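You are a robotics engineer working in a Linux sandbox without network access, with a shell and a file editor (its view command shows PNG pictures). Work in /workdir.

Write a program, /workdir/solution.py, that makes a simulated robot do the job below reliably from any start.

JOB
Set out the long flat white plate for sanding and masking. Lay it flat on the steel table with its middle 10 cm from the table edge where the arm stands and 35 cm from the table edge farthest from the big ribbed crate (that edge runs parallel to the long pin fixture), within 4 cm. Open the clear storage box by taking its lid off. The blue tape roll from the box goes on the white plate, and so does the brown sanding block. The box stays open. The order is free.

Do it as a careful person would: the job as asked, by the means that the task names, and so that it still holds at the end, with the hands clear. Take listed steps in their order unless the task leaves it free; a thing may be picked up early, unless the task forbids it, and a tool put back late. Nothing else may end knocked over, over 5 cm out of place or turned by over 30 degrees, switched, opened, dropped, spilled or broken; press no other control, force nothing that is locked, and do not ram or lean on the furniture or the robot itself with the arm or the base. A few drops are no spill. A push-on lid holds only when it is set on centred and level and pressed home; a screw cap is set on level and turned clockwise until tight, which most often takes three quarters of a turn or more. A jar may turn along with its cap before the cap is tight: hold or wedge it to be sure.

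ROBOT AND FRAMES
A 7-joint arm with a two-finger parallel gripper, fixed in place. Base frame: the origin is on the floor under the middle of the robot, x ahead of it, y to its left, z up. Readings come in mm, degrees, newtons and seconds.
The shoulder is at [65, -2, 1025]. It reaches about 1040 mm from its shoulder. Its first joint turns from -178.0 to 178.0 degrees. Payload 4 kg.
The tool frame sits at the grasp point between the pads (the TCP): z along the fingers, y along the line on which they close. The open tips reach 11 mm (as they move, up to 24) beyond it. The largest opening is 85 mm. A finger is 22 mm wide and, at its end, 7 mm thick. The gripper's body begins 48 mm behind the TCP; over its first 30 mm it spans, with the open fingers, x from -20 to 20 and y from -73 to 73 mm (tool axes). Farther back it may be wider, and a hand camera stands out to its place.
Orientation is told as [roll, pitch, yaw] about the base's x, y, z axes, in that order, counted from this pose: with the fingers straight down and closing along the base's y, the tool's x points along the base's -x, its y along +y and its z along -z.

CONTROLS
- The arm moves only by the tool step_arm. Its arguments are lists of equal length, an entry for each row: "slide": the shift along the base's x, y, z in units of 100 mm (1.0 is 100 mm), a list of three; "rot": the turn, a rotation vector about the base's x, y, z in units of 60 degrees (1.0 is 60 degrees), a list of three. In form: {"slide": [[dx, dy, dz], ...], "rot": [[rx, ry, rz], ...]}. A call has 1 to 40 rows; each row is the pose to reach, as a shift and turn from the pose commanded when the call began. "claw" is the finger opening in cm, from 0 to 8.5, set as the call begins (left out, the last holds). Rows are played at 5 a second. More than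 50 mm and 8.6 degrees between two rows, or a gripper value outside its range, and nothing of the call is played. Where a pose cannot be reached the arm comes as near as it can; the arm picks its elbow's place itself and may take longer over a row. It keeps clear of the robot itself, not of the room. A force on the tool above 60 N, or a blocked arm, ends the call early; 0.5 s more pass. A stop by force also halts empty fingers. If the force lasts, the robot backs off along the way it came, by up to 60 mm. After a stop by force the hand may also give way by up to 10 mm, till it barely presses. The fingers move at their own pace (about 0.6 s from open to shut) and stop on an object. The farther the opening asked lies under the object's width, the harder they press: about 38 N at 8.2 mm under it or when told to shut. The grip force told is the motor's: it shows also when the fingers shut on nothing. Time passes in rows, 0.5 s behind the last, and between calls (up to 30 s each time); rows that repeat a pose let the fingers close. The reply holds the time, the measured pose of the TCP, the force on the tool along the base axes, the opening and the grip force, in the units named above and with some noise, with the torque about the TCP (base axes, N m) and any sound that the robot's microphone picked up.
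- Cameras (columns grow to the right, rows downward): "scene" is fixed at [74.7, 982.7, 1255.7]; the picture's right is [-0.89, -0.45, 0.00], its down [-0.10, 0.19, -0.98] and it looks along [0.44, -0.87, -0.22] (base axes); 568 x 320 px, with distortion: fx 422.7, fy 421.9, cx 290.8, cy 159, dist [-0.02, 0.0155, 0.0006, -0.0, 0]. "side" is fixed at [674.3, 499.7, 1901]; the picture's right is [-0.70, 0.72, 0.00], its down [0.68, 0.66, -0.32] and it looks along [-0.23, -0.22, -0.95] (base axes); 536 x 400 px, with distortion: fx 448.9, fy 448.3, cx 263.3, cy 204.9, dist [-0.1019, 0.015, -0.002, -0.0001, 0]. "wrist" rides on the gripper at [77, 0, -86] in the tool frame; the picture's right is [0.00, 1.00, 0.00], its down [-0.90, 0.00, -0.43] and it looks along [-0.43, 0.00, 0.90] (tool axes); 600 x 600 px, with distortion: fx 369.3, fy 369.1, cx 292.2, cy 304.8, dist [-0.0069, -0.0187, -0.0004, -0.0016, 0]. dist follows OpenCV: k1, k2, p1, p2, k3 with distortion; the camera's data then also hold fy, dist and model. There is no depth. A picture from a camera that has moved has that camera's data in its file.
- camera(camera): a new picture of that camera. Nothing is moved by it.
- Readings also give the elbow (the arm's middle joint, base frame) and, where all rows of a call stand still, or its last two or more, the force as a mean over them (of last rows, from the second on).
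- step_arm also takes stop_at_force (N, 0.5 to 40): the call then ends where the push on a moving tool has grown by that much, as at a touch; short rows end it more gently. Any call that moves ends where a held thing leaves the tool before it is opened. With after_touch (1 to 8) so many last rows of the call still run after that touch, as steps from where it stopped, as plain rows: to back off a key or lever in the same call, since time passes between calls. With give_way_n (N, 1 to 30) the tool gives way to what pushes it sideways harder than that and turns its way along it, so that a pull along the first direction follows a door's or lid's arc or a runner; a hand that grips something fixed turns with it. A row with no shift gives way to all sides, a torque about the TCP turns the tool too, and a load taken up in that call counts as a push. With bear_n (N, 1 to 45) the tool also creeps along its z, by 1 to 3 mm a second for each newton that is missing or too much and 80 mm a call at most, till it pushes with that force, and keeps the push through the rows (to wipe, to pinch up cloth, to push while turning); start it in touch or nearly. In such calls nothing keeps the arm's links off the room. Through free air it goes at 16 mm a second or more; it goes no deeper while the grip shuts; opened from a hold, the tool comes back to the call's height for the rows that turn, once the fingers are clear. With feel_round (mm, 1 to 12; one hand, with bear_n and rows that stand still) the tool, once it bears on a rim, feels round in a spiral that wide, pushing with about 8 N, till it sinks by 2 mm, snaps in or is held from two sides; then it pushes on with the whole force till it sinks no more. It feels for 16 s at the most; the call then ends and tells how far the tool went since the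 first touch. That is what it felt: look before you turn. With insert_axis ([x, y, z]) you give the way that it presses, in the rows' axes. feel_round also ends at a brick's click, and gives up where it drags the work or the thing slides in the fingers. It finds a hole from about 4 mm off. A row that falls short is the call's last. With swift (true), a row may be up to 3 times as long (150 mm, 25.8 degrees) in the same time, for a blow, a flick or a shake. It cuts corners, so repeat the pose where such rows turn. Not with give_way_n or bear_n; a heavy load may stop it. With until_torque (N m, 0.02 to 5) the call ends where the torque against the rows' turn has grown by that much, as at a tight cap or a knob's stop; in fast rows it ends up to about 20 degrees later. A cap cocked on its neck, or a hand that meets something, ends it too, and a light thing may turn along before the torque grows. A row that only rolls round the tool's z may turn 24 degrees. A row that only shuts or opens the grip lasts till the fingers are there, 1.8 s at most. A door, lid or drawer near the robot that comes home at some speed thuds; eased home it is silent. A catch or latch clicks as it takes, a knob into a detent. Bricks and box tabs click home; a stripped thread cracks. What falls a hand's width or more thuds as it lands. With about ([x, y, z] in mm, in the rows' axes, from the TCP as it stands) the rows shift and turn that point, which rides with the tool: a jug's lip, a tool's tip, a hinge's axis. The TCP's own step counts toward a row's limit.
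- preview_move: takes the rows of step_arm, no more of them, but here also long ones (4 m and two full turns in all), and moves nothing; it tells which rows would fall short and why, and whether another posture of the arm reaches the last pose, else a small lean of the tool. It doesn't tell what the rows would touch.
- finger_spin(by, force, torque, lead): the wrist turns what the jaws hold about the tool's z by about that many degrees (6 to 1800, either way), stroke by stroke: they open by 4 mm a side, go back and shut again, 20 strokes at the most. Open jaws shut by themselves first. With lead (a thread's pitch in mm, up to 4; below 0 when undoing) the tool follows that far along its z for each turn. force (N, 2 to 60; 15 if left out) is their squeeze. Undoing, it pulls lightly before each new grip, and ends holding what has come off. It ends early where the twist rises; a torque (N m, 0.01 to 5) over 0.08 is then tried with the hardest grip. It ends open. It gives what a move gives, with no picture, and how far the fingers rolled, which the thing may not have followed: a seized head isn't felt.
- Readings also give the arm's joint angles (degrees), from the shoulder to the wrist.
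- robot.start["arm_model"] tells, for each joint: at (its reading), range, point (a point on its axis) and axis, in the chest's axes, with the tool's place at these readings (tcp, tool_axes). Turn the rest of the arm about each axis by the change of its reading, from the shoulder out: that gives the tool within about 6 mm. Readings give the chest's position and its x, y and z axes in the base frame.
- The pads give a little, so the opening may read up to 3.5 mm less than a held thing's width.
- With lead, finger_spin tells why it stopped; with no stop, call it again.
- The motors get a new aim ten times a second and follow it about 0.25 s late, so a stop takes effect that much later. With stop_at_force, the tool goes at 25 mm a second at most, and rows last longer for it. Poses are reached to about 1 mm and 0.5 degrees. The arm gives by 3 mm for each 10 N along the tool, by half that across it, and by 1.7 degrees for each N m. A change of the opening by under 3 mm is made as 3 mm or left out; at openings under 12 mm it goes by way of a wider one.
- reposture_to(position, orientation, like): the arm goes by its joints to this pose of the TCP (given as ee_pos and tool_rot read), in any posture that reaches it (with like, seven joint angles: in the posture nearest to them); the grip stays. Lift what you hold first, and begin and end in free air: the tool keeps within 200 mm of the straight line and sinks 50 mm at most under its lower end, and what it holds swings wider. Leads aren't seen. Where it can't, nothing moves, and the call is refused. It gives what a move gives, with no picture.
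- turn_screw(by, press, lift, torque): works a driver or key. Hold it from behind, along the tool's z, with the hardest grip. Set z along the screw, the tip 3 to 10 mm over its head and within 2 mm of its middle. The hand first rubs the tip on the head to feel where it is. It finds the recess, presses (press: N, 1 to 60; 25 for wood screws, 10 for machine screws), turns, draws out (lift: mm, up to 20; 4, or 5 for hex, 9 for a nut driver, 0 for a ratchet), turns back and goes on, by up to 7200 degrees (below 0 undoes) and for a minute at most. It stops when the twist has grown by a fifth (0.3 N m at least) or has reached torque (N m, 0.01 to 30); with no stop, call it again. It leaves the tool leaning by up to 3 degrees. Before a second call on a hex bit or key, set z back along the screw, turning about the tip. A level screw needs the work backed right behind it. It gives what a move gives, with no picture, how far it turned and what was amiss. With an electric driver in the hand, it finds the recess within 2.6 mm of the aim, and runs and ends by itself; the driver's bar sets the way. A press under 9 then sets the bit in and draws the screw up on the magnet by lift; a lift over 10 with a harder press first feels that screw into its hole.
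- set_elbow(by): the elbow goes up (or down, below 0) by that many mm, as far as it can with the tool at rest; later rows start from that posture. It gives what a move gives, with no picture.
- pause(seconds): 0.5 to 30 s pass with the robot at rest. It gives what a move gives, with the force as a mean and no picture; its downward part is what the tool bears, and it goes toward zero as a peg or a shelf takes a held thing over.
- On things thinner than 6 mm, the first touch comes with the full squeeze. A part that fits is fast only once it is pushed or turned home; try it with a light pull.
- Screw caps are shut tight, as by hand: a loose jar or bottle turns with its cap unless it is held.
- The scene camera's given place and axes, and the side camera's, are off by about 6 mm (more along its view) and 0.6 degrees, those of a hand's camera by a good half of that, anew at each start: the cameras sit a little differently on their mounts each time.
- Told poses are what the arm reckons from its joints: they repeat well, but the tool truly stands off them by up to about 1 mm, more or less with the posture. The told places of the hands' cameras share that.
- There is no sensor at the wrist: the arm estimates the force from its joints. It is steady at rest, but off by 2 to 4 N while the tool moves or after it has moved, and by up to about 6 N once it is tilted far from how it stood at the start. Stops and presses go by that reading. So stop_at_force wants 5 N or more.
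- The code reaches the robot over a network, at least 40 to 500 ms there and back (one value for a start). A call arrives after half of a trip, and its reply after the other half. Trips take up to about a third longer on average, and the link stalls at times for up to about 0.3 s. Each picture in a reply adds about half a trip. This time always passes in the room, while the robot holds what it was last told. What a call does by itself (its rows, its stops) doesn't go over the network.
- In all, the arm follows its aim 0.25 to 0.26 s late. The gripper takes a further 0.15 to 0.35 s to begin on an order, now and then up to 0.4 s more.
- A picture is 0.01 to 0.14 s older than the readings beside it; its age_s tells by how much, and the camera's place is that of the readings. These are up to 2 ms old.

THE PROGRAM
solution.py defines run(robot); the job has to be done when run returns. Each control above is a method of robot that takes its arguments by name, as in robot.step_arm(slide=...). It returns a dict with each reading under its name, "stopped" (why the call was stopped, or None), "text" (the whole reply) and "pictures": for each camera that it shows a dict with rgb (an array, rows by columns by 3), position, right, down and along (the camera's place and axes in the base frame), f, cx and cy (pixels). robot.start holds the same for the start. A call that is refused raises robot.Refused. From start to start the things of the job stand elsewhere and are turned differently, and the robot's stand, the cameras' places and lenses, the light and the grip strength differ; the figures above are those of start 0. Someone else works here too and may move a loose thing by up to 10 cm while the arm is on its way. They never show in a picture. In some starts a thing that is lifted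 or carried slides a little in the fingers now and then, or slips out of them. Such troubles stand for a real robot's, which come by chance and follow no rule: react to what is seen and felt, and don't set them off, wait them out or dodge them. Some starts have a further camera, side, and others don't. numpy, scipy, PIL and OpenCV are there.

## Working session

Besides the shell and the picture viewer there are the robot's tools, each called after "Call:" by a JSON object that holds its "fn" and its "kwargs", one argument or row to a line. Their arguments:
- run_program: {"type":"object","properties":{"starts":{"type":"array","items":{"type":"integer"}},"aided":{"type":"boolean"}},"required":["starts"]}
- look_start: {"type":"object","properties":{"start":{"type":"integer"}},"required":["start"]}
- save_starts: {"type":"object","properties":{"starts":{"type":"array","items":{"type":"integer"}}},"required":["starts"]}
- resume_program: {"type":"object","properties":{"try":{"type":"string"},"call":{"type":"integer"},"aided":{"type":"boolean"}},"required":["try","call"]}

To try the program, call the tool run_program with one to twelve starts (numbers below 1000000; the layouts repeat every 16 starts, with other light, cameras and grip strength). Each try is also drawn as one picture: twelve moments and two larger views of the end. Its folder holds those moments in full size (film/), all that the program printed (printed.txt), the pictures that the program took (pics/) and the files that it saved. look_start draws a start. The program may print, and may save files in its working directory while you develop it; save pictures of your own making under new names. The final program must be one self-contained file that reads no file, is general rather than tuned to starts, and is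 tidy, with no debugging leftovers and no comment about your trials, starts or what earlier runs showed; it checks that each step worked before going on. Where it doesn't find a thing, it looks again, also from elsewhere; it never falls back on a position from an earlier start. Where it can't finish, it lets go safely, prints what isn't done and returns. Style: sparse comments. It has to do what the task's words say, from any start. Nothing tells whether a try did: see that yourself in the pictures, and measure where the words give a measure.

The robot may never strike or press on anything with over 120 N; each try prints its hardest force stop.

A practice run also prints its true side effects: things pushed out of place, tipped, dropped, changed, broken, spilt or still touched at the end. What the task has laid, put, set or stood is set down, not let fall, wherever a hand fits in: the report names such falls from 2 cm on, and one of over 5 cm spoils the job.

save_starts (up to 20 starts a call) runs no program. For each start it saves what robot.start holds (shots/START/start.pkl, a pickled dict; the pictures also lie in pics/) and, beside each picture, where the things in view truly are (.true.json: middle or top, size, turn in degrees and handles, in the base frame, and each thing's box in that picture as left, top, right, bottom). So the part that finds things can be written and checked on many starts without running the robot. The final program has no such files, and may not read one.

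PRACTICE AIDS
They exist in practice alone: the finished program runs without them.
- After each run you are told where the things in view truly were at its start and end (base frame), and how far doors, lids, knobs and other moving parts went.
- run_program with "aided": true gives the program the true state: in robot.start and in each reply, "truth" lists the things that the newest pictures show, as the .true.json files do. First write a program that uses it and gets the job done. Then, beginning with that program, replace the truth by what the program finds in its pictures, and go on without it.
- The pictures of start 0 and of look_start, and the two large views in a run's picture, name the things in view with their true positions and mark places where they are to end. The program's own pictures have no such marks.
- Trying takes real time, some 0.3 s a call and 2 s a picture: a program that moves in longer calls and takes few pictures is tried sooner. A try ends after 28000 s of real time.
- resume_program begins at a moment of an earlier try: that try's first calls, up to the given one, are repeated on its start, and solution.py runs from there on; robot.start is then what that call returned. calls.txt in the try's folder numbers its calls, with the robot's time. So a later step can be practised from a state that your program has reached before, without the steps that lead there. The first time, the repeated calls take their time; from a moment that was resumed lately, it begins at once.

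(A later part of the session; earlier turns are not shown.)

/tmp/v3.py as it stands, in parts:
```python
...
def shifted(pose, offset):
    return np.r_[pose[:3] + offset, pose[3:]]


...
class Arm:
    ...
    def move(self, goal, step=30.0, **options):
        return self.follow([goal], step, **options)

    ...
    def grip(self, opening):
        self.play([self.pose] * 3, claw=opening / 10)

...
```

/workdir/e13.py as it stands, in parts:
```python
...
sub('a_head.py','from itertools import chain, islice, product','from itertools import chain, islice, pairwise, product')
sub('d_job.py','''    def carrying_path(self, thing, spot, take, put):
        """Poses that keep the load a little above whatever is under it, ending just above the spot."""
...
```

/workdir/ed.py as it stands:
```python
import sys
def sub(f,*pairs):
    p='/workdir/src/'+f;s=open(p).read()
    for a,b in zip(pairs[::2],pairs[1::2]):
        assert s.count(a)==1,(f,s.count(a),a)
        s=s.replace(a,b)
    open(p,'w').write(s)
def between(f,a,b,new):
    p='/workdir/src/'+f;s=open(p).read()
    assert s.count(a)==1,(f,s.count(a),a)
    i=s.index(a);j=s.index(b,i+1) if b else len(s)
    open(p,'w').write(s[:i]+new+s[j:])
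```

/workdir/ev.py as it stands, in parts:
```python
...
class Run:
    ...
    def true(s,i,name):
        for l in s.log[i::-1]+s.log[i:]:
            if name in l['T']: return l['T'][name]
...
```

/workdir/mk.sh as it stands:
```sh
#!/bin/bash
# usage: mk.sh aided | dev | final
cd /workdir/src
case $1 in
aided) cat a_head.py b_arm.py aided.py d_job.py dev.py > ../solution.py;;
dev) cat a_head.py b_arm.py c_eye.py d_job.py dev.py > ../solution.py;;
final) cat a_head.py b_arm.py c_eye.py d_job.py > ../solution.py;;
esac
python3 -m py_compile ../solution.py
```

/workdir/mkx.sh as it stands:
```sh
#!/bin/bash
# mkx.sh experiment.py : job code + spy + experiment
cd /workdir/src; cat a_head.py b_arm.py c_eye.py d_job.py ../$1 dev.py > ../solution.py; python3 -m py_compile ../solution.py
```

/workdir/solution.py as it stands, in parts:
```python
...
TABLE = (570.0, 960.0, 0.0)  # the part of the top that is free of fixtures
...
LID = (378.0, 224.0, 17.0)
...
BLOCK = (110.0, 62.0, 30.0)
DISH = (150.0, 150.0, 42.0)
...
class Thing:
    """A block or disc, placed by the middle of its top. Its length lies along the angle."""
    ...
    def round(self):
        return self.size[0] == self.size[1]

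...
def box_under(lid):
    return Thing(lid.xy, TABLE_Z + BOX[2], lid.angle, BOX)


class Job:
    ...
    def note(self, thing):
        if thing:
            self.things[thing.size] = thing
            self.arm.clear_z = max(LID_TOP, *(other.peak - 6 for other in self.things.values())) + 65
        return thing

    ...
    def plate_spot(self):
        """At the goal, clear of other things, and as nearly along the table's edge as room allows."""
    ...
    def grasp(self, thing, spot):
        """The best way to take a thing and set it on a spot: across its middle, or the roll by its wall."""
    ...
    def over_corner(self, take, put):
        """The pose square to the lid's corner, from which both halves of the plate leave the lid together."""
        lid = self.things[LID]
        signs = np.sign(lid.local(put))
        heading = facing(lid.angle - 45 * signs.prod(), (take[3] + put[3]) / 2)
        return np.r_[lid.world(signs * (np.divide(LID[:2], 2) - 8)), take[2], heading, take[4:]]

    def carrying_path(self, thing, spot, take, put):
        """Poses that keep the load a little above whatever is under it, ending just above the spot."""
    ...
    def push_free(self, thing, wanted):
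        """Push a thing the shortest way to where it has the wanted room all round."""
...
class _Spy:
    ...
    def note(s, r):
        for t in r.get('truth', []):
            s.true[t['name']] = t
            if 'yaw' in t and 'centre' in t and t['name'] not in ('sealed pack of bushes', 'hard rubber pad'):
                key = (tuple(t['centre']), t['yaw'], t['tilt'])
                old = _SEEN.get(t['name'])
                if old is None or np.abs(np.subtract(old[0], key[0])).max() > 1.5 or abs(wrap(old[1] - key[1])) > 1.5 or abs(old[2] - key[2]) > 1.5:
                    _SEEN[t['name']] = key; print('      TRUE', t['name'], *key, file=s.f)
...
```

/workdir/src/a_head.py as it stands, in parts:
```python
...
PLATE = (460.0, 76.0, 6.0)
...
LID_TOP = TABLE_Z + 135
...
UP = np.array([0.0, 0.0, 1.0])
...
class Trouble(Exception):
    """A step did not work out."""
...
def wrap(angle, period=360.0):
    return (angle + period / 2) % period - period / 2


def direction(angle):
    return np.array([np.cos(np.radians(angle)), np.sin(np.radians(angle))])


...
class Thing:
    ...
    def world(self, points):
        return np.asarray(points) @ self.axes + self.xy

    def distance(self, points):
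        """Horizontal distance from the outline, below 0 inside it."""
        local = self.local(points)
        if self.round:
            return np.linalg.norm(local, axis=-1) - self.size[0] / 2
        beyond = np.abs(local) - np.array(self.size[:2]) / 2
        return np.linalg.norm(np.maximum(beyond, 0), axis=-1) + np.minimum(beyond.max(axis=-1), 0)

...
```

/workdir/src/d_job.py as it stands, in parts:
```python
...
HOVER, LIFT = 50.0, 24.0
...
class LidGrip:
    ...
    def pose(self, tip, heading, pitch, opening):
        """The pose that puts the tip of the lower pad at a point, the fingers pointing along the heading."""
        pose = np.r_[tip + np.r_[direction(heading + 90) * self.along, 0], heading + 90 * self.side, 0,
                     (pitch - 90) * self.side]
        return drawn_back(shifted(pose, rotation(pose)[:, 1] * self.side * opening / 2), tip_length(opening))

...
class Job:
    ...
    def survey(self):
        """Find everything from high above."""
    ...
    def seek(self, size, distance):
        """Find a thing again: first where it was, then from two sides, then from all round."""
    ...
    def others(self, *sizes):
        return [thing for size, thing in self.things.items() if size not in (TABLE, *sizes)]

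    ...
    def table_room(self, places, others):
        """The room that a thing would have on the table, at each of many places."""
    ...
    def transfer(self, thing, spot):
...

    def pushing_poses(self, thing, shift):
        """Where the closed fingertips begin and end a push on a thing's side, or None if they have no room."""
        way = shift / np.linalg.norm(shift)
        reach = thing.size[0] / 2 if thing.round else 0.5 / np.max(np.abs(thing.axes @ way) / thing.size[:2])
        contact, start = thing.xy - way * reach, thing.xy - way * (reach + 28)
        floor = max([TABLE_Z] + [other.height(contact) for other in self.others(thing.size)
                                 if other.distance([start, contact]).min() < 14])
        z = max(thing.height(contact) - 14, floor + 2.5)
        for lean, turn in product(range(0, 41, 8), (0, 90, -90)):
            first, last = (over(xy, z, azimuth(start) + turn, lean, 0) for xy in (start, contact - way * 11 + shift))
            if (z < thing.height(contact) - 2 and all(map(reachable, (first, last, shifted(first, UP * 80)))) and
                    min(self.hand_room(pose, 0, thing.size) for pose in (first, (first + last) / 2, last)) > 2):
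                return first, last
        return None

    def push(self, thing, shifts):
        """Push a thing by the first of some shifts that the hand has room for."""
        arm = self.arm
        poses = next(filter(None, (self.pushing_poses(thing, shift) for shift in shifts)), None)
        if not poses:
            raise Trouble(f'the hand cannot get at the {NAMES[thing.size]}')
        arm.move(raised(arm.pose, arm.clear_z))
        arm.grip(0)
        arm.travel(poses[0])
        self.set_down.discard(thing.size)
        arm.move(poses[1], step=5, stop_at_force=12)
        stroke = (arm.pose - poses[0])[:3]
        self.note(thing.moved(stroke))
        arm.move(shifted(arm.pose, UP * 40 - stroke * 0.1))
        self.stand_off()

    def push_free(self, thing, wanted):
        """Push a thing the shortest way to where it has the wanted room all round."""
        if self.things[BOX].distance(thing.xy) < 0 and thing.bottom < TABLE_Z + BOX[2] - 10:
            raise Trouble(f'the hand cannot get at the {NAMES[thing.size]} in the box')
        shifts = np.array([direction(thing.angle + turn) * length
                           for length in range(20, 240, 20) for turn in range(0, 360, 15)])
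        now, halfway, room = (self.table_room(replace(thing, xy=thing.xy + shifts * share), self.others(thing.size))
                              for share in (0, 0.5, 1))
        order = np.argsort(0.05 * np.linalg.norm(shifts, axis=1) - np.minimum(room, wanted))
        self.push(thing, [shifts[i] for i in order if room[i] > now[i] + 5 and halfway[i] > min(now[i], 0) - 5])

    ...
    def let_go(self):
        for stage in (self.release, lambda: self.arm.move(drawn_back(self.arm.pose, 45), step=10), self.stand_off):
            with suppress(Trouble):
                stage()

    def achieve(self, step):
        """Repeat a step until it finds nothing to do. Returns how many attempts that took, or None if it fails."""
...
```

```bash
cd /workdir && cp -r src src_old6 && cat > e14.py <<'E'
from ed import *
sub('d_job.py',
"""    def pushing_poses(self, thing, shift):
        \"\"\"Where the closed fingertips begin and end a push on a thing's side, or None if they have no room.\"\"\"
        way = shift / np.linalg.norm(shift)
""",
"""    def pushing_poses(self, thing, shift, along):
        \"\"\"Where the closed fingertips begin and end a push on a thing's side, or None if they have no room.\"\"\"
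        way, aim = shift / np.linalg.norm(shift), thing.world([along, 0])
""",
"contact, start = thing.xy - way * reach, thing.xy - way * (reach + 28)",
"contact, start = aim - way * reach, aim - way * (reach + 28)",
"""        poses = next(filter(None, (self.pushing_poses(thing, shift) for shift in shifts)), None)
""",
"""        places = (0, 80, -80, 130, -130) if thing.size == PLATE else (0,)
        poses = next(filter(None, (self.pushing_poses(thing, *push) for push in product(shifts, places))), None)
""",
"""        shifts = np.array([direction(thing.angle + turn) * length
                           for length in range(20, 240, 20) for turn in range(0, 360, 15)])
        now, halfway, room = (self.table_room(replace(thing, xy=thing.xy + shifts * share), self.others(thing.size))
""",
"""        part, turns = thing, range(0, 360, 15)
        if thing.size == PLATE:  # only its middle needs room
            part, turns = replace(thing, size=(60, *PLATE[1:])), (90, -90)
        shifts = np.array([direction(thing.angle + turn) * length for length in range(20, 240, 20) for turn in turns])
        now, halfway, room = (self.table_room(replace(part, xy=thing.xy + shifts * share), self.others(thing.size))
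""")
E
python3 e14.py; awk 'length>120' src/[abcd]_*.py; cat plan4.py | head -60; grep -n "transfer" runs/052_start329/trace.txt | sed -n 1,14p | cut -c1-170
```

```text
import sys
exec(open(sys.argv[1]).read())
class R: start={}
Bs=[(642,211),(642,237),(642,287),(686,185),(642,60),(660,135),(642,125),(589,185),(692,66),(642,260),(760,135),(693,85),(642,220),(642,194),(642,52),(642,199)]
Es=[(240,850),(240,900),(240,900),(240,950),(240,900),(290,900),(240,850),(240,950),(290,900),(240,950),(290,900),(240,850),(240,950),(240,900),(240,850),(240,850)]
import time
for k,(B,E) in enumerate(zip(Bs,Es)):
    j=Job(R);B=np.array(B,float);t0=time.time()
    for t in (Thing(np.array(E,float),900,0,TABLE),Thing(B+(-22,-5),1041,0,PLATE),Thing(B,1035,96,LID),Thing(B+(-282,15),942,0,DISH),Thing(B+(-282,15),948,0,BLOCK)): j.note(t)
    j.note(box_under(j.things[LID]));T=j.things
    s=j.plate_spot();j.note(s);l,room=j.lid_spot(s,j.choose_lid_grip(T[LID]))
    print(k,s.xy.round(),s.angle,l.xy,l.angle,round(room),'%.0fs'%(time.time()-t0))
37:23 transfer:987 step_ 4 t 51.5 [619.1, 255.2, 1066.4] [0, 6, 180] F [-1.0, 0.3, 1.0] w 85.1 q [33, 40, 20, 45, -11, 90, -19]  
38:24 transfer:988 step_ 7 t 53.6 [620.9, 255.1, 1047.2] [0, 6, 180] F [-0.4, -1.0, 2.9] w 85.1 q [35, 41, 22, 49, -12, 86, -18] TOUCH 
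39:25 transfer:994 step_ 1 t 54.4 [620.4, 255.1, 1049.9] [0, 6, -180] F [-0.5, -0.1, 1.8] w 85.1 q [34, 40, 22, 49, -12, 87, -18]  
40:26 transfer:995 pause 0 t 55.5 [620.4, 255.3, 1050.1] [0, 6, -180] F [-0.4, -0.2, 1.8] w 85.1 q [34, 40, 22, 49, -12, 87, -18]  
41:27 transfer:995 camera 6
43:28 transfer:1000 step_ 3 t 58.0 [620.4, 254.9, 1050.6] [0, 6, -180] F [-1.4, -2.6, 2.4] w 75.9 q [34, 40, 22, 48, -12, 87, -18]  
44:29 transfer:1003 step_ 2 t 59.0 [618.5, 256.0, 1065.2] [0, 6, -180] F [-1.4, -0.7, -6.3] w 75.9 q [34, 40, 22, 46, -12, 90, -18]  
46:30 transfer:1005 step_ 1 t 59.9 [618.9, 254.6, 1070.6] [0, 6, -180] F [-0.1, 0.6, -8.0] w 75.9 q [34, 40, 22, 45, -12, 91, -18]  
48:33 transfer:1006 step_ 22 t 65.0 [534.8, 405.8, 1071.2] [0, 6, -136] F [0.2, -0.7, 1.5] w 0.0 q [44, 42, 11, 41, -8, 92, 7] EMULATED the held thing left the tool 
66:48 transfer:987 step_ 3 t 85.1 [567.9, 342.3, 1066.8] [0, 6, -155] F [-0.6, 0.3, 0.9] w 84.7 q [39, 39, 12, 46, -7, 89, -5]  
67:49 transfer:988 step_ 7 t 87.3 [570.5, 343.2, 1047.2] [0, 6, -155] F [-0.3, -0.9, 2.9] w 84.7 q [39, 40, 12, 49, -7, 86, -5] TOUCH 
68:50 transfer:994 step_ 1 t 88.1 [570.3, 343.3, 1049.7] [0, 6, -155] F [-0.8, -0.7, 0.1] w 84.7 q [39, 40, 12, 49, -7, 86, -5]  
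69:51 transfer:995 pause 0 t 89.2 [570.3, 343.4, 1050.2] [0, 6, -155] F [-0.3, -0.3, 0.2] w 84.7 q [39, 40, 12, 49, -7, 86, -5]  
70:52 transfer:995 camera 11
```

```bash
cd /workdir && ./mk.sh final && cp solution.py v/cur.py && cat > plan5.py <<'E'
import sys,time
exec(open(sys.argv[1]).read())
class R: start={}
Bs=[(642,211),(642,237),(642,287),(686,185),(642,60),(660,135),(642,125),(589,185),(692,66),(642,260),(760,135),(693,85),(642,220),(642,194),(642,52),(642,199)]
Es=[(240,850),(240,900),(240,900),(240,950),(240,900),(290,900),(240,850),(240,950),(290,900),(240,950),(290,900),(240,850),(240,950),(240,900),(240,850),(240,850)]
for k,(B,E) in enumerate(zip(Bs,Es)):
    j=Job(R);B=np.array(B,float)
    for t in (Thing(np.array(E,float),900,0,TABLE),Thing(B+(-22,-5),1041,0,PLATE),Thing(B,1035,96,LID),Thing(B+(-282,15),942,0,DISH),Thing(B+(-282,15),948,0,BLOCK)): j.note(t)
    j.note(box_under(j.things[LID]));T=j.things
    spot=j.plate_spot()
    g=j.grasp(T[PLATE],spot)
    c=j.over_corner(g.take,g.put)
    path=np.array(j.carrying_path(T[PLATE],spot,g.take,g.put))
    print(k,'spot',spot.xy.round(),round(spot.angle),'take',g.take.round()[:5],'corner',c.round()[:4],'put',g.put.round()[:5],len(path),all(map(reachable,path)))
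    for d in (50,70,90):
        xy=c[:2]+direction(c[3]+90)*d
        p=Thing(xy,930,c[3],PLATE,-6,0); j.note(p); t0=time.time()
        try: j.grasp(p,spot); r='grasp'
        except Crowded:
            def push(thing,shifts):
                for s,a in product(shifts,(0,80,-80,130,-130)):
                    ps=j.pushing_poses(thing,s,a)
                    if ps: return 'push %s at %d first %s'%(s.round(),a,ps[0].round())
                return 'NONE of %d'%len(shifts)
            j.push=lambda th,sh: print('     ',d,push(th,sh),'%.1fs'%(time.time()-t0))
            j.push_free(p,45)
E
python3 plan5.py v/cur.py
```

```text
0 spot [340. 500.] 65 take [ 620.  206. 1046.   -0.    2.] corner [ 520.  380. 1046.   51.] put [340. 500. 911.  65.   2.] 26 True
      50 push [-47.  38.] at -80 first [474. 302. 951.  36.  24.   0.] 0.3s
      70 push [-31.  25.] at -80 first [464. 318. 950.  38.   8.   0.] 0.2s
1 spot [340. 550.] 120 take [ 619.  232. 1047.    0.    4.] corner [ 520.  406. 1047.   51.] put [340. 549. 912. 120.   4.] 33 True
      50 push [-47.  38.] at -80 first [474. 328. 951.  38.  24.   0.] 0.3s
      70 push [-31.  25.] at -80 first [464. 344. 950.  40.   8.   0.] 0.2s
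2 spot [340. 557.] 125 take [ 618.  282. 1047.   -0.    8.] corner [ 520.  456. 1047.   51.] put [341. 556. 912. 125.   8.] 34 True
      50 push [-47.  38.] at -80 first [474. 377. 951.  42.  24.   0.] 0.3s
      70 push [-31.  25.] at -80 first [461. 392. 951.  44.  16.   0.] 0.3s
3 spot [340. 600.] 90 take [ 662.  180. 1047.    0.    8.] corner [ 564.  354. 1047.   51.] put [340. 598. 912.  90.   8.] 32 True
      50 push [-47.  38.] at -80 first [520. 278. 951.  31.  16.   0.] 0.3s
      70 push [-31.  25.] at -80 first [507. 293. 950.  33.   8.   0.] 0.2s
4 spot [340. 550.] 90 take [ 620.   55. 1046.    0.   -0.] corner [ 520.  229. 1046.   51.] put [340. 550. 911.  90.   0.] 34 True
      50 push [-47.  38.] at 80 first [578. 290. 934. -62.  24.   0.] 0.3s
      70 push [-31.  25.] at 80 first [562. 302. 934. -60.  24.   0.] 0.3s
5 spot [390. 550.] 90 take [ 638.  130. 1046.   -0.    2.] corner [ 538.  304. 1046.   51.] put [390. 550. 911.  90.   2.] 30 True
      50 push [-47.  38.] at 80 first [595. 364. 934. -57.  24.   0.] 0.3s
      70 push [-31.  25.] at 80 first [579. 377. 934. -55.  24.   0.] 0.3s
6 spot [340. 500.] 90 take [ 620.  120. 1046.   -0.   -0.] corner [ 520.  294. 1046.   51.] put [340. 500. 911.  90.   0.] 29 True
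      50 push [-47.  38.] at 80 first [577. 354. 934. -56.  24.   0.] 0.3s
      70 push [-31.  25.] at 80 first [561. 367. 934. -55.  24.   0.] 0.3s
7 spot [340. 600.] 90 take [ 567.  180. 1046.   -0.   -0.] corner [ 467.  354. 1046.   51.] put [340. 600. 911.  90.   0.] 29 True
      50 push [-47.  38.] at 80 first [523. 414. 934. -49.  24.   0.] 0.2s
      70 push [-31.  25.] at 80 first [507. 426. 934. -47.  24.   0.] 0.2s
8 spot [390. 550.] 90 take [ 669.   61. 1047.   -0.    4.] corner [ 570.  235. 1047.   51.] put [390. 549. 912.  90.   4.] 34 True
      50 push [-47.  38.] at 80 first [628. 296. 934. -63.  24.   0.] 0.3s
      70 push [-31.  25.] at 80 first [612. 308. 934. -62.  24.   0.] 0.3s
9 spot [340. 600.] 90 take [ 619.  255. 1047.   -0.    6.] corner [ 520.  429. 1047.   51.] put [340. 599. 912.  90.   6.] 28 True
      50 push [-47.  38.] at -80 first [474. 351. 951.  40.  24.   0.] 0.3s
      70 push [-31.  25.] at -80 first [461. 365. 951.  42.  16.   0.] 0.3s
10 spot [390. 550.] 90 take [ 735.  130. 1049.   -0.   18.] corner [ 638.  304. 1049.   51.] put [390. 547. 914.  90.  18.] 33 True
      50 push [-47.  38.] at -80 first [594. 229. 951.  23.  16.   0.] 0.3s
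      70 push [-31.  25.] at -80 first [581. 243. 950.  25.   8.   0.] 0.2s
11 spot [340. 500.] 90 take [ 670.   80. 1047.   -0.    6.] corner [ 571.  254. 1047.   51.] put [340. 499. 912.  90.   6.] 32 True
      50 push [-47.  38.] at 80 first [629. 315. 934. -62.  24.   0.] 0.3s
      70 push [-31.  25.] at 80 first [613. 327. 934. -60.  24.   0.] 0.3s
12 spot [340. 600.] 90 take [ 620.  215. 1046.    0.    2.] corner [ 520.  389. 1046.   51.] put [340. 600. 911.  90.   2.] 29 True
      50 push [-47.  38.] at -80 first [474. 311. 951.  37.  24.   0.] 0.2s
      70 push [-31.  25.] at -80 first [464. 327. 950.  39.   8.   0.] 0.3s
13 spot [340. 550.] 90 take [ 620.  189. 1046.   -0.    2.] corner [ 520.  363. 1046.   51.] put [340. 550. 911.  90.   2.] 28 True
      50 push [-47.  38.] at -80 first [476. 287. 951.  35.  16.   0.] 0.2s
      70 push [-31.  25.] at -80 first [463. 301. 950.  37.   8.   0.] 0.2s
14 spot [340. 500.] 90 take [ 620.   47. 1046.    0.   -0.] corner [ 520.  221. 1046.   51.] put [340. 500. 911.  90.   0.] 32 True
      50 push [-47.  38.] at 80 first [578. 282. 934. -62.  24.   0.] 0.3s
      70 push [-31.  25.] at 80 first [562. 294. 934. -61.  24.   0.] 0.3s
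15 spot [340. 500.] 65 take [ 620.  194. 1046.   -0.    2.] corner [ 520.  368. 1046.   51.] put [340. 500. 911.  65.   2.] 27 True
      50 push [-47.  38.] at -80 first [476. 292. 951.  35.  16.   0.] 0.3s
      70 push [-31.  25.] at -80 first [464. 306. 950.  37.   8.   0.] 0.2s
```

```bash
cd /workdir && cat > exp.py <<'E'
DISTS = (200, 215, 230, 245, 260, 280, 300)
def run(robot):
    job = Job(robot); arm = job.arm
    job.survey()
    home = replace(job.things[PLATE].level, top=LID_TOP + 6); spot = job.plate_spot()
    extra = max(0, np.linalg.norm(job.over_corner(np.r_[home.xy, 0, 0, 0, 0], np.r_[spot.xy, 0, 90, 0, 0])[:2] - home.xy) - 200)
    def back():
        keep = job.over_corner
        for _ in range(4):
            try:
                plate = job.seek(PLATE, 330)
                if np.linalg.norm(plate.centre - home.centre) < 14 and abs(wrap(plate.angle - home.angle, 180)) < 6: return plate
                job.over_corner = lambda take, put: take
                job.transfer(plate, home)
            except Trouble as t:
                job.let_go()
            finally: job.over_corner = keep
    for d in DISTS:
        plate = back()
        if not plate: return print('lost')
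        robot.drops[PLATE] = [PLATE, d + 21]
        try: job.transfer(plate, spot); why = 'no drop'
        except Trouble as t: why = '' if 'EMU' in str(t) else str(t)[:30]
        robot.drops.pop(PLATE, None)
        at = arm.pose.round(); job.let_go()
        robot.camera(camera='scene'); robot.camera(camera='wrist')
        t = robot.true['flat white plate']
        print(d, 'hand', *at[:4].astype(int), 'plate', *np.array(t['centre'], int), int(t['yaw']) % 180, 'tilt', t['tilt'], why, 'call', robot.n)
        r = job.achieve(job.lay_plate)
        print('    ->', r)
        if r is None: return
E
./mkx.sh exp.py
```

```text
(no output)
```

Call:
{"fn": "run_program", "kwargs": {
  "starts": [329,324,330,320],
  "aided": true
}}

```text
start 329: the program ran to its end; ended at 432 s after 265 calls; force stops 0; side effects: none; picture: runs/054_start329/film.png
truly, at the start (base frame, mm): flat white plate middle [620.0, 255.0, 1038.0], turned 180.0 degrees; bare table strip top [370.0, 345.0, 900.0], turned 180.0 degrees; clear storage box middle [642.0, 260.0, 963.0], turned -174.0 degrees; tape roll middle [651.0, 368.0, 990.0], turned 180.0 degrees; sanding block middle [360.0, 275.0, 933.0], turned 180.0 degrees; steel parts dish middle [360.0, 275.0, 921.0], turned 180.0 degrees
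truly, at the end (base frame, mm): flat white plate middle [621.0, 257.0, 1038.0], turned -180.0 degrees; bare table strip top [370.0, 345.0, 900.0], turned 180.0 degrees; clear storage box middle [642.0, 260.0, 963.0], turned -174.0 degrees; tape roll middle [651.0, 369.0, 990.0], turned 180.0 degrees; sanding block middle [359.0, 275.0, 934.0], turned 179.0 degrees; storage box lid middle [642.0, 260.0, 1026.0], turned -174.0 degrees; sealed pack of bushes middle [642.0, 260.0, 947.0], turned -174.0 degrees; label roll middle [676.0, 179.0, 961.0], turned -174.0 degrees; sealed pack of bushes middle [631.0, 367.0, 941.0], turned -174.0 degrees; steel parts dish middle [359.0, 275.0, 921.0], turned 179.0 degrees; hard rubber pad middle [997.0, 117.0, 905.0], turned 178.0 degrees
200 hand 470 480 1057 63 plate 533 408 1038 46 tilt 0  call 40
Interrupted: stopped in row 14: the held thing left the tool; the commanded pose is now the measured one
    -> 2
215 hand 470 481 1056 62 plate 460 468 930 55 tilt 173  call 128
Interrupted: stopped in row 9: the held thing left the tool; the commanded pose is now the measured one
    -> 2
lost

start 324: the program ran to its end; ended at 1268 s after 774 calls; force stops 0; side effects: white plate was dropped, not set down; flat white plate was let fall 7 cm into its place; picture: runs/054_start324/film.png
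truly, at the start (base frame, mm): flat white plate middle [620.0, 55.0, 1038.0], turned 180.0 degrees; bare table strip top [370.0, 295.0, 900.0], turned 180.0 degrees; clear storage box middle [642.0, 60.0, 963.0], turned -174.0 degrees; tape roll middle [651.0, 168.0, 990.0], turned 180.0 degrees; sanding block middle [360.0, 75.0, 933.0], turned 180.0 degrees; steel parts dish middle [360.0, 75.0, 921.0], turned 180.0 degrees; sealed pack of bushes middle [631.0, 167.0, 941.0], turned -174.0 degrees; storage box lid middle [642.0, 60.0, 1026.0], turned -174.0 degrees; sealed pack of bushes middle [642.0, 60.0, 947.0], turned -174.0 degrees
truly, at the end (base frame, mm): flat white plate middle [337.0, 544.0, 903.0], turned -90.0 degrees; bare table strip top [370.0, 295.0, 900.0], turned 180.0 degrees; clear storage box middle [642.0, 60.0, 963.0], turned -174.0 degrees; tape roll middle [651.0, 169.0, 990.0], turned 180.0 degrees; sanding block middle [360.0, 74.0, 933.0], turned -179.0 degrees
200 hand 481 290 1070 58 plate 526 207 1038 45 tilt 0  call 40
    -> 1
215 hand 470 310 1052 60 plate 496 251 930 53 tilt 173  call 129
Interrupted: stopped in row 13: the held thing left the tool; the commanded pose is now the measured one
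    -> 3
230 hand 470 309 1052 61 plate 491 265 928 55 tilt 6  call 256
Interrupted: stopped in row 9: the held thing left the tool; the commanded pose is now the measured one
    -> 3
245 hand 458 331 1038 64 plate 453 289 928 62 tilt 174  call 414
    -> 1
260 hand 546 181 1056 21 plate 610 64 1038 4 tilt 180  call 509
Interrupted: stopped in row 8: the held thing left the tool; the commanded pose is now the measured one
Interrupted: stopped in row 6: the held thing left the tool; the commanded pose is now the measured one
    -> 3
280 hand 616 57 1064 0 plate 616 57 1038 0 tilt 180 stopped in row 1: the held thi call 636
Interrupted: stopped in row 1: the held thing left the tool; the commanded pose is now the measured one
    -> 2
300 hand 449 347 1016 65 plate 483 282 927 58 tilt 174  call 745
    -> 1

start 330: the program ran to its end; ended at 1138 s after 623 calls; force stops 0; side effects: white plate was dropped, not set down; picture: runs/054_start330/film.png
truly, at the start (base frame, mm): flat white plate middle [738.0, 130.0, 1038.0], turned 180.0 degrees; bare table strip top [420.0, 295.0, 900.0], turned 180.0 degrees; clear storage box middle [760.0, 135.0, 963.0], turned -174.0 degrees; tape roll middle [769.0, 243.0, 990.0], turned 180.0 degrees; sanding block middle [478.0, 150.0, 933.0], turned 180.0 degrees; steel parts dish middle [478.0, 150.0, 921.0], turned 180.0 degrees
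truly, at the end (base frame, mm): flat white plate middle [393.0, 549.0, 903.0], turned -90.0 degrees; bare table strip top [420.0, 295.0, 900.0], turned 180.0 degrees; clear storage box middle [760.0, 135.0, 963.0], turned -174.0 degrees; tape roll middle [769.0, 243.0, 990.0], turned 180.0 degrees; sanding block middle [478.0, 149.0, 933.0], turned -180.0 degrees; steel parts dish middle [478.0, 149.0, 921.0], turned 180.0 degrees
200 hand 589 353 1059 59 plate 644 298 1038 48 tilt 0  call 40
Interrupted: stopped in row 16: the held thing left the tool; the commanded pose is now the measured one
    -> 2
215 hand 590 353 1058 59 plate 582 393 903 25 tilt 0  call 128
Interrupted: stopped in row 6: the held thing left the tool; the commanded pose is now the measured one
Interrupted: stopped in row 8: the held thing left the tool; the commanded pose is now the measured one
    -> 3
230 hand 574 368 1044 60 plate 677 242 1038 33 tilt 0  call 238
    -> 1
245 hand 572 370 1042 61 plate 587 359 928 62 tilt 174  call 346
    -> 1
260 hand 556 385 1019 64 plate 567 380 927 62 tilt 174  call 421
    -> 1
280 hand 544 398 1001 66 plate 580 365 928 61 tilt 174  call 494
    -> 1
300 hand 544 399 1000 66 plate 584 366 927 61 tilt 174  call 568
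Interrupted: stopped in row 6: the held thing left the tool; the commanded pose is now the measured one
    -> 2

start 320: the program ran to its end; ended at 957 s after 537 calls; force stops 0; side effects: white plate was dropped, not set down; picture: runs/054_start320/film.png
truly, at the start (base frame, mm): flat white plate middle [620.0, 206.0, 1038.0], turned 180.0 degrees; bare table strip top [370.0, 245.0, 900.0], turned 180.0 degrees; clear storage box middle [642.0, 211.0, 963.0], turned -174.0 degrees; tape roll middle [651.0, 319.0, 990.0], turned 180.0 degrees; sanding block middle [360.0, 226.0, 933.0], turned 180.0 degrees; steel parts dish middle [360.0, 226.0, 921.0], turned 180.0 degrees; storage box lid middle [642.0, 211.0, 1026.0], turned -174.0 degrees; label roll middle [676.0, 130.0, 960.0], turned -174.0 degrees; sealed pack of bushes middle [642.0, 211.0, 947.0], turned -174.0 degrees
truly, at the end (base frame, mm): flat white plate middle [341.0, 500.0, 903.0], turned -115.0 degrees; bare table strip top [370.0, 245.0, 900.0], turned 180.0 degrees; clear storage box middle [642.0, 211.0, 963.0], turned -174.0 degrees; tape roll middle [651.0, 319.0, 990.0], turned 180.0 degrees; sanding block middle [362.0, 225.0, 933.0], turned -174.0 degrees; steel parts dish middle [362.0, 225.0, 921.0], turned -175.0 degrees; sealed pack of bushes middle [631.0, 318.0, 941.0], turned -174.0 degrees; storage box lid middle [642.0, 211.0, 1026.0], turned -174.0 degrees; sealed pack of bushes middle [642.0, 211.0, 947.0], turned -174.0 degrees
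200 hand 459 419 1055 55 plate 444 377 933 54 tilt 8  call 40
    -> 1
215 hand 458 419 1055 56 plate 517 375 1038 49 tilt 0  call 114
    -> 1
230 hand 439 434 1041 57 plate 487 398 929 36 tilt 7  call 182
    -> 2
245 hand 438 433 1041 57 plate 433 436 928 51 tilt 173  call 268
    -> 1
260 hand 422 444 1020 58 plate 445 434 929 57 tilt 6  call 342
    -> 1
280 hand 405 455 997 60 plate 453 421 929 56 tilt 6  call 416
    -> 2
300 hand 405 455 996 60 plate 448 427 929 56 tilt 6  call 508
    -> 1
```

```bash
cd /workdir && grep -n -A12 "held thing left" runs/054_start324/trace.txt | grep -E "held thing|TRUE flat" | cut -c1-175; echo; tail -n 32 runs/054_start324/trace.txt | cut -c1-170; echo; cat runs/054_start324/printed.txt | tail -5
```

```text
48:33 transfer:1006 step_ 26 t 74.5 [481.0, 290.3, 1069.9] [0, 0, -122] F [0.3, -3.0, 0.4] w 0.0 q [36, 28, 4, 65, -2, 87, 25] EMULATED the held thing left the tool 
49-      TRUE flat white plate (526.0, 207.0, 1038.0) -135.0 0
108:79 transfer:1006 step_ 21 t 144.7 [439.4, 364.2, 1070.4] [0, 0, -123] F [-1.1, -2.2, -1.9] w 10.3 q [43, 30, -1, 61, 0, 89, 13] stopped in row 9: the held thing left the t
109-      TRUE flat white plate (411.0, 394.0, 903.0) -119.0 0
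162:122 transfer:1006 step_ 26 t 213.3 [470.4, 309.7, 1052.4] [0, 0, -120] F [1.2, -1.4, -1.2] w 0.0 q [38, 29, 1, 67, 0, 85, 24] EMULATED the held thing left the tool 
163-      TRUE flat white plate (496.0, 251.0, 930.0) -127.0 173
215:163 transfer:1006 step_ 13 t 293.5 [340.2, 535.7, 935.1] [0, 0, -92] F [-0.3, -1.6, -1.3] w 6.5 q [57, 46, -12, 58, 9, 77, 21] stopped in row 13: the held thing left the t
216-      TRUE flat white plate (368.0, 470.0, 903.0) -105.0 180
271:206 transfer:1005 step_ 13 t 367.5 [336.9, 543.0, 1047.3] [0, 0, -91] F [1.3, -0.9, -1.9] w 25.5 q [63, 45, -1, 39, 0, 96, 26] stopped in row 11: the held thing left the t
272-      TRUE flat white plate (336.0, 542.0, 903.0) -91.0 180
325:249 transfer:1006 step_ 26 t 439.2 [470.5, 308.9, 1052.3] [0, 0, -119] F [-0.2, -1.5, -0.5] w 0.0 q [41, 28, 8, 68, -4, 84, 27] EMULATED the held thing left the tool 
326-      TRUE flat white plate (491.0, 265.0, 928.0) -125.0 6
383:296 transfer:1006 step_ 13 t 527.3 [379.4, 450.6, 945.4] [0, -4, -97] F [0.3, -0.7, 0.0] w 12.9 q [55, 40, -1, 67, 2, 77, 26] stopped in row 9: the held thing left the too
384-      TRUE flat white plate (395.0, 414.0, 903.0) -100.0 0
444:344 transfer:1003 step_ 2 t 602.9 [338.1, 545.2, 929.4] [0, 0, -91] F [-0.5, -1.9, -0.5] w 56.2 q [62, 47, -1, 57, 1, 76, 26] stopped in row 2: the held thing left the too
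445:345 release:1190 step_ 3 t 603.4 [337.7, 544.8, 930.1] [0, 0, -91] F [0.5, -3.1, 1.1] w 0.0 q [62, 47, -1, 57, 1, 76, 26] stopped in row 1: the held thing left the tool; t
446:346 <lambda>:1200 step_ 7 t 604.3 [337.6, 544.6, 942.9] [0, 0, -91] F [-0.5, -2.2, -2.3] w 0.0 q [62, 46, -1, 56, 1, 78, 26] stopped in row 3: the held thing left the tool
467:364 transfer:1005 step_ 13 t 635.4 [337.1, 544.9, 930.0] [0, 0, -91] F [-1.5, -1.6, -0.2] w 0.0 q [63, 46, 1, 57, -1, 76, 27] stopped in row 1: the held thing left the too
469:366 <lambda>:1200 step_ 7 t 637.2 [337.1, 544.9, 932.3] [0, 0, -91] F [-1.1, -0.9, 0.9] w 0.0 q [63, 46, 1, 57, -1, 76, 27] stopped in row 1: the held thing left the tool;
520:407 transfer:1006 step_ 26 t 705.1 [457.9, 331.0, 1038.1] [0, 0, -116] F [-0.6, -2.7, -1.2] w 0.0 q [43, 29, 6, 69, -3, 82, 26] EMULATED the held thing left the tool 
521-      TRUE flat white plate (453.0, 289.0, 928.0) -118.0 174
587:459 transfer:1006 step_ 21 t 792.5 [579.2, 120.5, 1070.1] [0, 0, -168] F [-0.7, -0.2, 0.4] w 0.0 q [20, 31, 14, 60, -7, 89, 4] stopped in row 18: the held thing left the t
588-      TRUE flat white plate (563.0, 148.0, 1038.0) -162.0 180
641:502 transfer:1006 step_ 26 t 849.4 [545.8, 181.0, 1055.6] [0, 1, -159] F [-1.4, -2.7, 36.7] w 48.6 q [23, 28, 5, 67, -2, 84, 3] EMULATED the held thing left the tool 
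642-      TRUE flat white plate (610.0, 64.0, 1038.0) -176.0 180
644:504 <lambda>:1200 step_ 7 t 852.1 [544.7, 179.2, 1075.8] [0, 0, -159] F [0.8, -2.2, 0.1] w 0.0 q [23, 29, 5, 63, -2, 88, 2] stopped in row 6: the held thing left the tool;
670:525 transfer:1006 step_ 25 t 878.9 [539.3, 187.4, 1071.3] [0, 0, -141] F [-0.7, -0.7, 0.8] w 0.0 q [23, 28, 3, 64, -1, 87, 18] stopped in row 8: the held thing left the to
671-      TRUE flat white plate (556.0, 159.0, 1038.0) -149.0 180
697:546 transfer:1006 step_ 20 t 907.5 [500.8, 255.0, 1071.1] [0, 0, -126] F [0.0, -1.6, -0.7] w 66.1 q [30, 28, -1, 66, 1, 87, 23] stopped in row 6: the held thing left the t
698-      TRUE flat white plate (536.0, 192.0, 1038.0) -139.0 180
753:589 transfer:1005 step_ 13 t 976.0 [337.2, 545.4, 1006.5] [0, 0, -91] F [0.5, -1.9, -1.1] w 26.2 q [62, 45, -4, 46, 2, 89, 25] stopped in row 8: the held thing left the to
754-      TRUE flat white plate (337.0, 543.0, 903.0) -91.0 180
805:629 transfer:1005 step_ 1 t 1039.2 [616.0, 56.8, 1064.5] [0, 0, 180] F [-0.6, -2.4, 0.0] w 59.7 q [16, 36, 23, 54, -13, 92, 2] stopped in row 1: the held thing left the to
831:651 transfer:1005 step_ 1 t 1064.7 [616.9, 58.0, 1072.0] [0, 0, 179] F [1.0, -1.5, 1.5] w 66.1 q [10, 36, 9, 52, -5, 93, -4] stopped in row 1: the held thing left the tool
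832-      TRUE flat white plate (616.0, 59.0, 1038.0) 179.0 180
833:652 release:1190 step_ 3 t 1065.3 [616.9, 57.8, 1072.5] [0, 0, 179] F [-1.5, -0.8, 1.4] w 14.4 q [10, 36, 9, 52, -5, 93, -4] stopped in row 1: the held thing left the tool
890:695 transfer:1006 step_ 21 t 1137.0 [615.8, 56.2, 1071.0] [0, 0, 180] F [-1.1, 0.2, -0.5] w 0.0 q [8, 36, 6, 52, -3, 93, -4] stopped in row 21: the held thing left the too
891-      TRUE flat white plate (607.0, 69.0, 1038.0) -178.0 180
944:738 transfer:1006 step_ 26 t 1202.9 [448.7, 346.8, 1016.2] [0, 0, -115] F [0.0, -0.5, 0.1] w 0.0 q [35, 31, -11, 71, 6, 79, 19] EMULATED the held thing left the tool 
945-      TRUE flat white plate (483.0, 282.0, 927.0) -122.0 174

751 seek:810 camera 130
752 seek:810 step_ 6 t 1229.4 [393.4, 314.1, 1213.4] [0, 18, -137] F [0.2, -2.0, 0.6] w 84.7 q [47, 7, 4, 71, 0, 84, 1]  
753 seek:810 pause 0 t 1230.5 [394.0, 313.5, 1213.3] [0, 18, -137] F [0.1, -1.8, 0.1] w 84.7 q [46, 7, 4, 71, -1, 84, 1]  
754 seek:810 camera 131
      FIND plate 3 480,283,930 a238 s6 b-0 q0.90 err -3,0,-0 tilt -168 0.9s
755 close_in:967 step_ 11 t 1234.8 [448.6, 268.5, 1100.2] [0, -16, -122] F [0.9, -2.1, 0.9] w 84.7 q [41, 35, 8, 50, 2, 110, 24]  
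756 close_in:967 step_ 13 t 1240.4 [489.2, 296.5, 984.0] [0, -16, -122] F [-0.5, -2.5, -0.4] w 84.7 q [40, 44, 7, 54, 1, 97, 23]  
757 close_in:967 pause 0 t 1241.5 [489.0, 296.5, 984.4] [0, -16, -122] F [-0.5, -2.4, -0.2] w 84.7 q [40, 44, 7, 55, 1, 97, 23]  
758 close_in:967 camera 132
      FIND plate 1 483,284,931 a237 s7 b0 q0.90 err 0,1,1 tilt -167 0.4s
759 transfer:987 step_ 3 t 1244.0 [488.0, 290.4, 955.6] [1, -17, -123] F [-0.7, -1.4, -0.4] w 84.7 q [41, 44, 7, 60, 2, 92, 22]  
760 transfer:988 step_ 7 t 1245.9 [483.5, 285.1, 930.8] [1, -17, -123] F [1.6, -1.9, -1.2] w 84.7 q [41, 44, 7, 64, 2, 87, 22]  
761 transfer:994 step_ 1 t 1246.7 [484.5, 286.9, 936.9] [1, -16, -123] F [1.8, -1.5, -0.7] w 84.7 q [41, 44, 7, 63, 2, 88, 21]  
762 transfer:995 pause 0 t 1247.7 [484.4, 286.6, 936.7] [1, -17, -123] F [2.0, -1.4, -0.8] w 84.7 q [41, 44, 7, 63, 2, 88, 21]  
763 transfer:995 camera 133
      FIND plate 1 483,284,930 a237 s7 b-0 q0.79 err -0,2,0 tilt -167 0.5s
764 transfer:1000 step_ 3 t 1249.9 [484.9, 286.4, 936.9] [1, -16, -123] F [1.4, -0.7, -1.5] w 76.4 q [41, 44, 7, 63, 2, 88, 21]  
765 transfer:1003 step_ 2 t 1250.9 [486.2, 290.3, 950.5] [1, -16, -123] F [0.2, -2.2, -7.9] w 76.4 q [41, 44, 7, 61, 2, 91, 21]  
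      TRUE flat white plate (484.0, 287.0, 941.0) -122.0 174
766 transfer:1005 step_ 11 t 1253.7 [486.8, 290.0, 1068.6] [1, -16, -123] F [0.6, 0.1, -6.8] w 76.4 q [40, 42, 7, 42, 2, 111, 23]  
      TRUE flat white plate (484.0, 287.0, 1059.0) -122.0 174
767 transfer:1006 step_ 14 t 1257.2 [337.2, 546.7, 936.4] [0, -10, -90] F [0.7, -1.5, -6.4] w 76.0 q [65, 56, -1, 38, 4, 96, 25]  
      TRUE flat white plate (337.0, 544.0, 922.0) -90.0 179
768 transfer:1007 step_ 10 t 1259.2 [337.5, 546.1, 917.8] [0, -10, -90] F [1.2, 0.3, -5.7] w 76.0 q [65, 56, -1, 41, 4, 92, 24] TOUCH 
      TRUE flat white plate (337.0, 544.0, 903.0) -90.0 180
769 transfer:1009 step_ 3 t 1260.6 [337.5, 546.1, 917.9] [0, -10, -90] F [-0.5, -1.7, -0.5] w 85.1 q [65, 56, -1, 40, 4, 93, 24]  
770 transfer:1013 step_ 3 t 1261.7 [337.3, 549.6, 962.4] [0, -10, -90] F [1.1, -0.3, -0.3] w 85.1 q [65, 56, -1, 32, 5, 101, 25]  
771 seek:804 step_ 7 t 1263.7 [296.7, 469.1, 1100.6] [0, -10, -90] F [-0.1, -1.5, 0.7] w 85.1 q [65, 39, -2, 41, 5, 109, 25]  
772 seek:804 step_ 12 t 1266.6 [313.7, 497.9, 1130.8] [0, 18, -117] F [-1.1, -1.8, -1.3] w 85.1 q [64, 20, 1, 68, 0, 73, 0]  
773 seek:804 pause 0 t 1267.7 [313.7, 497.8, 1130.7] [0, 18, -117] F [-1.2, -1.7, -1.4] w 85.1 q [64, 20, 1, 68, 0, 73, 0]  
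774 seek:804 camera 134
      FIND plate 1 335,543,905 a89 s0 b0 q0.89 err -2,-1,-1 tilt -180 0.3s

280 hand 616 57 1064 0 plate 616 57 1038 0 tilt 180 stopped in row 1: the held thi call 636
Interrupted: stopped in row 1: the held thing left the tool; the commanded pose is now the measured one
    -> 2
300 hand 449 347 1016 65 plate 483 282 927 58 tilt 174  call 745
    -> 1
```

```bash
cd /workdir && grep -n -A12 "held thing left" runs/054_start329/trace.txt | grep -E "held thing|TRUE flat" | cut -c1-175; ls runs/054_start324
```

```text
49:33 transfer:1006 step_ 22 t 72.8 [470.3, 479.8, 1056.8] [0, 6, -117] F [-0.2, -0.8, 0.4] w 0.0 q [51, 43, 7, 42, -6, 90, 16] EMULATED the held thing left the tool 
50-      TRUE flat white plate (533.0, 408.0, 1038.0) -134.0 0
78:56 transfer:1006 step_ 14 t 104.6 [341.6, 602.9, 937.0] [0, 6, -90] F [0.1, 0.1, 1.3] w 63.6 q [63, 51, -2, 48, -1, 76, 26] stopped in row 14: the held thing left the tool;
79-      TRUE flat white plate (344.0, 601.0, 903.0) -90.0 0
163:121 transfer:1006 step_ 22 t 212.6 [469.8, 480.6, 1055.9] [0, 6, -118] F [-0.8, -0.9, 1.1] w 0.0 q [50, 43, 3, 41, -4, 90, 14] EMULATED the held thing left the tool 
164-      TRUE flat white plate (460.0, 468.0, 930.0) -125.0 173
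200:150 transfer:1006 step_ 12 t 257.0 [365.9, 567.0, 989.9] [1, 38, -96] F [0.3, -3.2, 0.1] w 59.6 q [40, 30, -20, 92, -16, 25, 42] stopped in row 9: the held thing left the 
201-      TRUE flat white plate (395.0, 559.0, 925.0) -103.0 175
269:200 transfer:1006 step_ 19 t 341.0 [557.5, 336.3, 1071.8] [0, 6, -159] F [-1.3, -0.7, 0.2] w 0.0 q [41, 38, 15, 49, -8, 88, -9] stopped in row 15: the held thing left the 
270-      TRUE flat white plate (543.0, 349.0, 1038.0) -155.0 180
296:221 transfer:1006 step_ 7 t 370.2 [621.3, 256.2, 1071.9] [0, 6, -180] F [-1.1, 1.4, 0.2] w 38.5 q [32, 41, 16, 43, -9, 91, -20] stopped in row 7: the held thing left the t
297-      TRUE flat white plate (610.0, 275.0, 1038.0) -177.0 180
321:241 transfer:1005 step_ 1 t 397.8 [609.1, 275.9, 1065.8] [0, 6, -177] F [0.0, -1.5, 0.7] w 52.8 q [31, 40, 8, 45, -3, 89, -22] stopped in row 1: the held thing left the to
calls.txt
film
film.png
log.json
pics
printed.txt
solution.py
trace.txt
```

```bash
cd /workdir && cat > plan6.py <<'E'
import sys,time
exec(open(sys.argv[1]).read())
class R: start={}
Bs=[(642,211),(642,237),(642,287),(686,185),(642,60),(660,135),(642,125),(589,185),(692,66),(642,260),(760,135),(693,85),(642,220),(642,194),(642,52),(642,199)]
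Es=[(240,850),(240,900),(240,900),(240,950),(240,900),(290,900),(240,850),(240,950),(290,900),(240,950),(290,900),(240,850),(240,950),(240,900),(240,850),(240,850)]
for k,(B,E) in enumerate(zip(Bs,Es)):
    j=Job(R);B=np.array(B,float)
    for t in (Thing(np.array(E,float),900,0,TABLE),Thing(B+(-22,-5),1041,0,PLATE),Thing(B,1035,96,LID),Thing(B+(-282,15),942,0,DISH),Thing(B+(-282,15),948,0,BLOCK)): j.note(t)
    j.note(box_under(j.things[LID]));T=j.things
    spot=j.plate_spot()
    g=j.grasp(T[PLATE],spot)
    out=[]
    for mode in ('new','old'):
        if mode=='old': j.over_corner=lambda a,b:a
        path=np.array(j.carrying_path(T[PLATE],spot,g.take,g.put))
        h=path[:,2]-g.put[2]; d=np.linalg.norm(path[:,:2]-g.put[:2],axis=1)
        off=T[LID].distance(path[:,:2])>-5
        out.append('%s last high d=%3.0f rows exposed %2d / %2d'%(mode,d[h>48].min(),(off&(h>48)).sum(),len(h)))
    print(k,round(spot.angle),*out,sep=' | ')
E
python3 plan6.py v/cur.py
```

```text
0 | 65 | new last high d=  0 rows exposed 11 / 26 | old last high d= 19 rows exposed 13 / 24
1 | 120 | new last high d= 13 rows exposed 17 / 33 | old last high d= 14 rows exposed 20 / 34
2 | 125 | new last high d=  0 rows exposed 19 / 34 | old last high d=  0 rows exposed 22 / 35
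3 | 90 | new last high d= 97 rows exposed 12 / 32 | old last high d= 98 rows exposed 14 / 30
4 | 90 | new last high d=194 rows exposed  9 / 34 | old last high d=196 rows exposed  9 / 32
5 | 90 | new last high d= 95 rows exposed 10 / 30 | old last high d= 97 rows exposed 10 / 28
6 | 90 | new last high d= 59 rows exposed 11 / 29 | old last high d= 39 rows exposed 14 / 27
7 | 90 | new last high d= 79 rows exposed 10 / 29 | old last high d= 99 rows exposed  9 / 27
8 | 90 | new last high d=171 rows exposed 10 / 34 | old last high d=175 rows exposed 10 / 32
9 | 90 | new last high d= 19 rows exposed 12 / 28 | old last high d= 19 rows exposed 15 / 26
10 | 90 | new last high d=116 rows exposed 12 / 33 | old last high d=116 rows exposed 15 / 31
11 | 90 | new last high d= 99 rows exposed 12 / 32 | old last high d=118 rows exposed 14 / 30
12 | 90 | new last high d= 59 rows exposed 11 / 29 | old last high d= 59 rows exposed 13 / 27
13 | 90 | new last high d= 20 rows exposed 12 / 28 | old last high d= 20 rows exposed 14 / 26
14 | 90 | new last high d=137 rows exposed 10 / 32 | old last high d=138 rows exposed 11 / 30
15 | 65 | new last high d= 19 rows exposed 11 / 27 | old last high d= 20 rows exposed 13 / 24
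```

```bash
cd /workdir && cat falls.py | head -30; sed -n 1,12p runs/046_start*97/calls.txt | cut -c1-200; grep -h "let fall" -r runs/*/printed.txt | head
```

```text
import sys,re,glob
for d in sorted(glob.glob('runs/%s_*'%sys.argv[1])):
    L=open(d+'/trace.txt').read().split('\n');print(d)
    for i,l in enumerate(L):
        if 'left the tool' in l:
            m=re.search(r'^(\d+) (\S+).*? t \S+ (\[.*?\])',l)
            nxt=[x.strip()[5:] for x in L[i+1:i+4] if 'TRUE' in x][:2]
            print('  ',m.group(1),m.group(2),m.group(3),'EMU' if 'EMU' in l else 'REAL','|'.join(nxt).replace(', ',','))
1 0.9 s step_arm
2 2.2 s step_arm
3 9.9 s reposture_to
4 12.2 s step_arm
5 13.3 s pause
6 13.5 s camera
7 16.8 s step_arm
8 17.9 s pause
9 18.1 s camera
10 20.8 s step_arm
11 22.0 s pause
12 22.2 s camera
```

```bash
cd /workdir && cat > exp2.py <<'E'
def run(robot):
    global LIFT
    job = Job(robot); arm = job.arm
    job.survey()
    feel = arm.feel
    def once(goal, force=6.0):
        if job.held and arm.feel is once:
            arm.feel = feel
            arm.move(shifted(arm.pose, UP * 50)); arm.grip(85); arm.grip(0)
            raise Trouble('EMULATED drop at the goal')
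        return feel(goal, force)
    arm.feel = once
    print(job.achieve(job.lay_plate))
E
./mkx.sh exp2.py
```

```text
(no output)
```

Call:
{"fn": "run_program", "kwargs": {
  "starts": [4,8],
  "aided": true
}}

```text
start 4: the program ran to its end; ended at 122 s after 62 calls; force stops 0; side effects: white plate was dropped, not set down; flat white plate was let fall 6 cm into its place; picture: runs/055_start4/film.png
truly, at the start (base frame, mm): flat white plate middle [620.0, 55.0, 1038.0], turned 180.0 degrees; bare table strip top [370.0, 295.0, 900.0], turned 180.0 degrees; clear storage box middle [642.0, 60.0, 963.0], turned -174.0 degrees; tape roll middle [651.0, 168.0, 990.0], turned 180.0 degrees; sanding block middle [360.0, 75.0, 933.0], turned 180.0 degrees; steel parts dish middle [360.0, 75.0, 921.0], turned 180.0 degrees
truly, at the end (base frame, mm): flat white plate middle [344.0, 555.0, 903.0], turned -90.0 degrees; bare table strip top [370.0, 295.0, 900.0], turned 180.0 degrees; clear storage box middle [642.0, 60.0, 963.0], turned -174.0 degrees; tape roll middle [651.0, 168.0, 990.0], turned 180.0 degrees; sanding block middle [360.0, 75.0, 933.0], turned 180.0 degrees
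Interrupted: EMULATED drop at the goal
2

start 8: the program ran to its end; ended at 123 s after 62 calls; force stops 0; side effects: none; picture: runs/055_start8/film.png
truly, at the start (base frame, mm): flat white plate middle [670.0, 61.0, 1038.0], turned 180.0 degrees; bare table strip top [420.0, 295.0, 900.0], turned 180.0 degrees; clear storage box middle [692.0, 66.0, 963.0], turned -174.0 degrees; tape roll middle [701.0, 174.0, 990.0], turned 180.0 degrees; sanding block middle [410.0, 81.0, 933.0], turned 180.0 degrees; steel parts dish middle [410.0, 81.0, 921.0], turned 180.0 degrees
truly, at the end (base frame, mm): flat white plate middle [390.0, 552.0, 903.0], turned -90.0 degrees; bare table strip top [420.0, 295.0, 900.0], turned 180.0 degrees; clear storage box middle [692.0, 66.0, 963.0], turned -174.0 degrees; tape roll middle [701.0, 174.0, 990.0], turned 180.0 degrees; sanding block middle [410.0, 81.0, 933.0], turned 180.0 degrees
Interrupted: EMULATED drop at the goal
2
```

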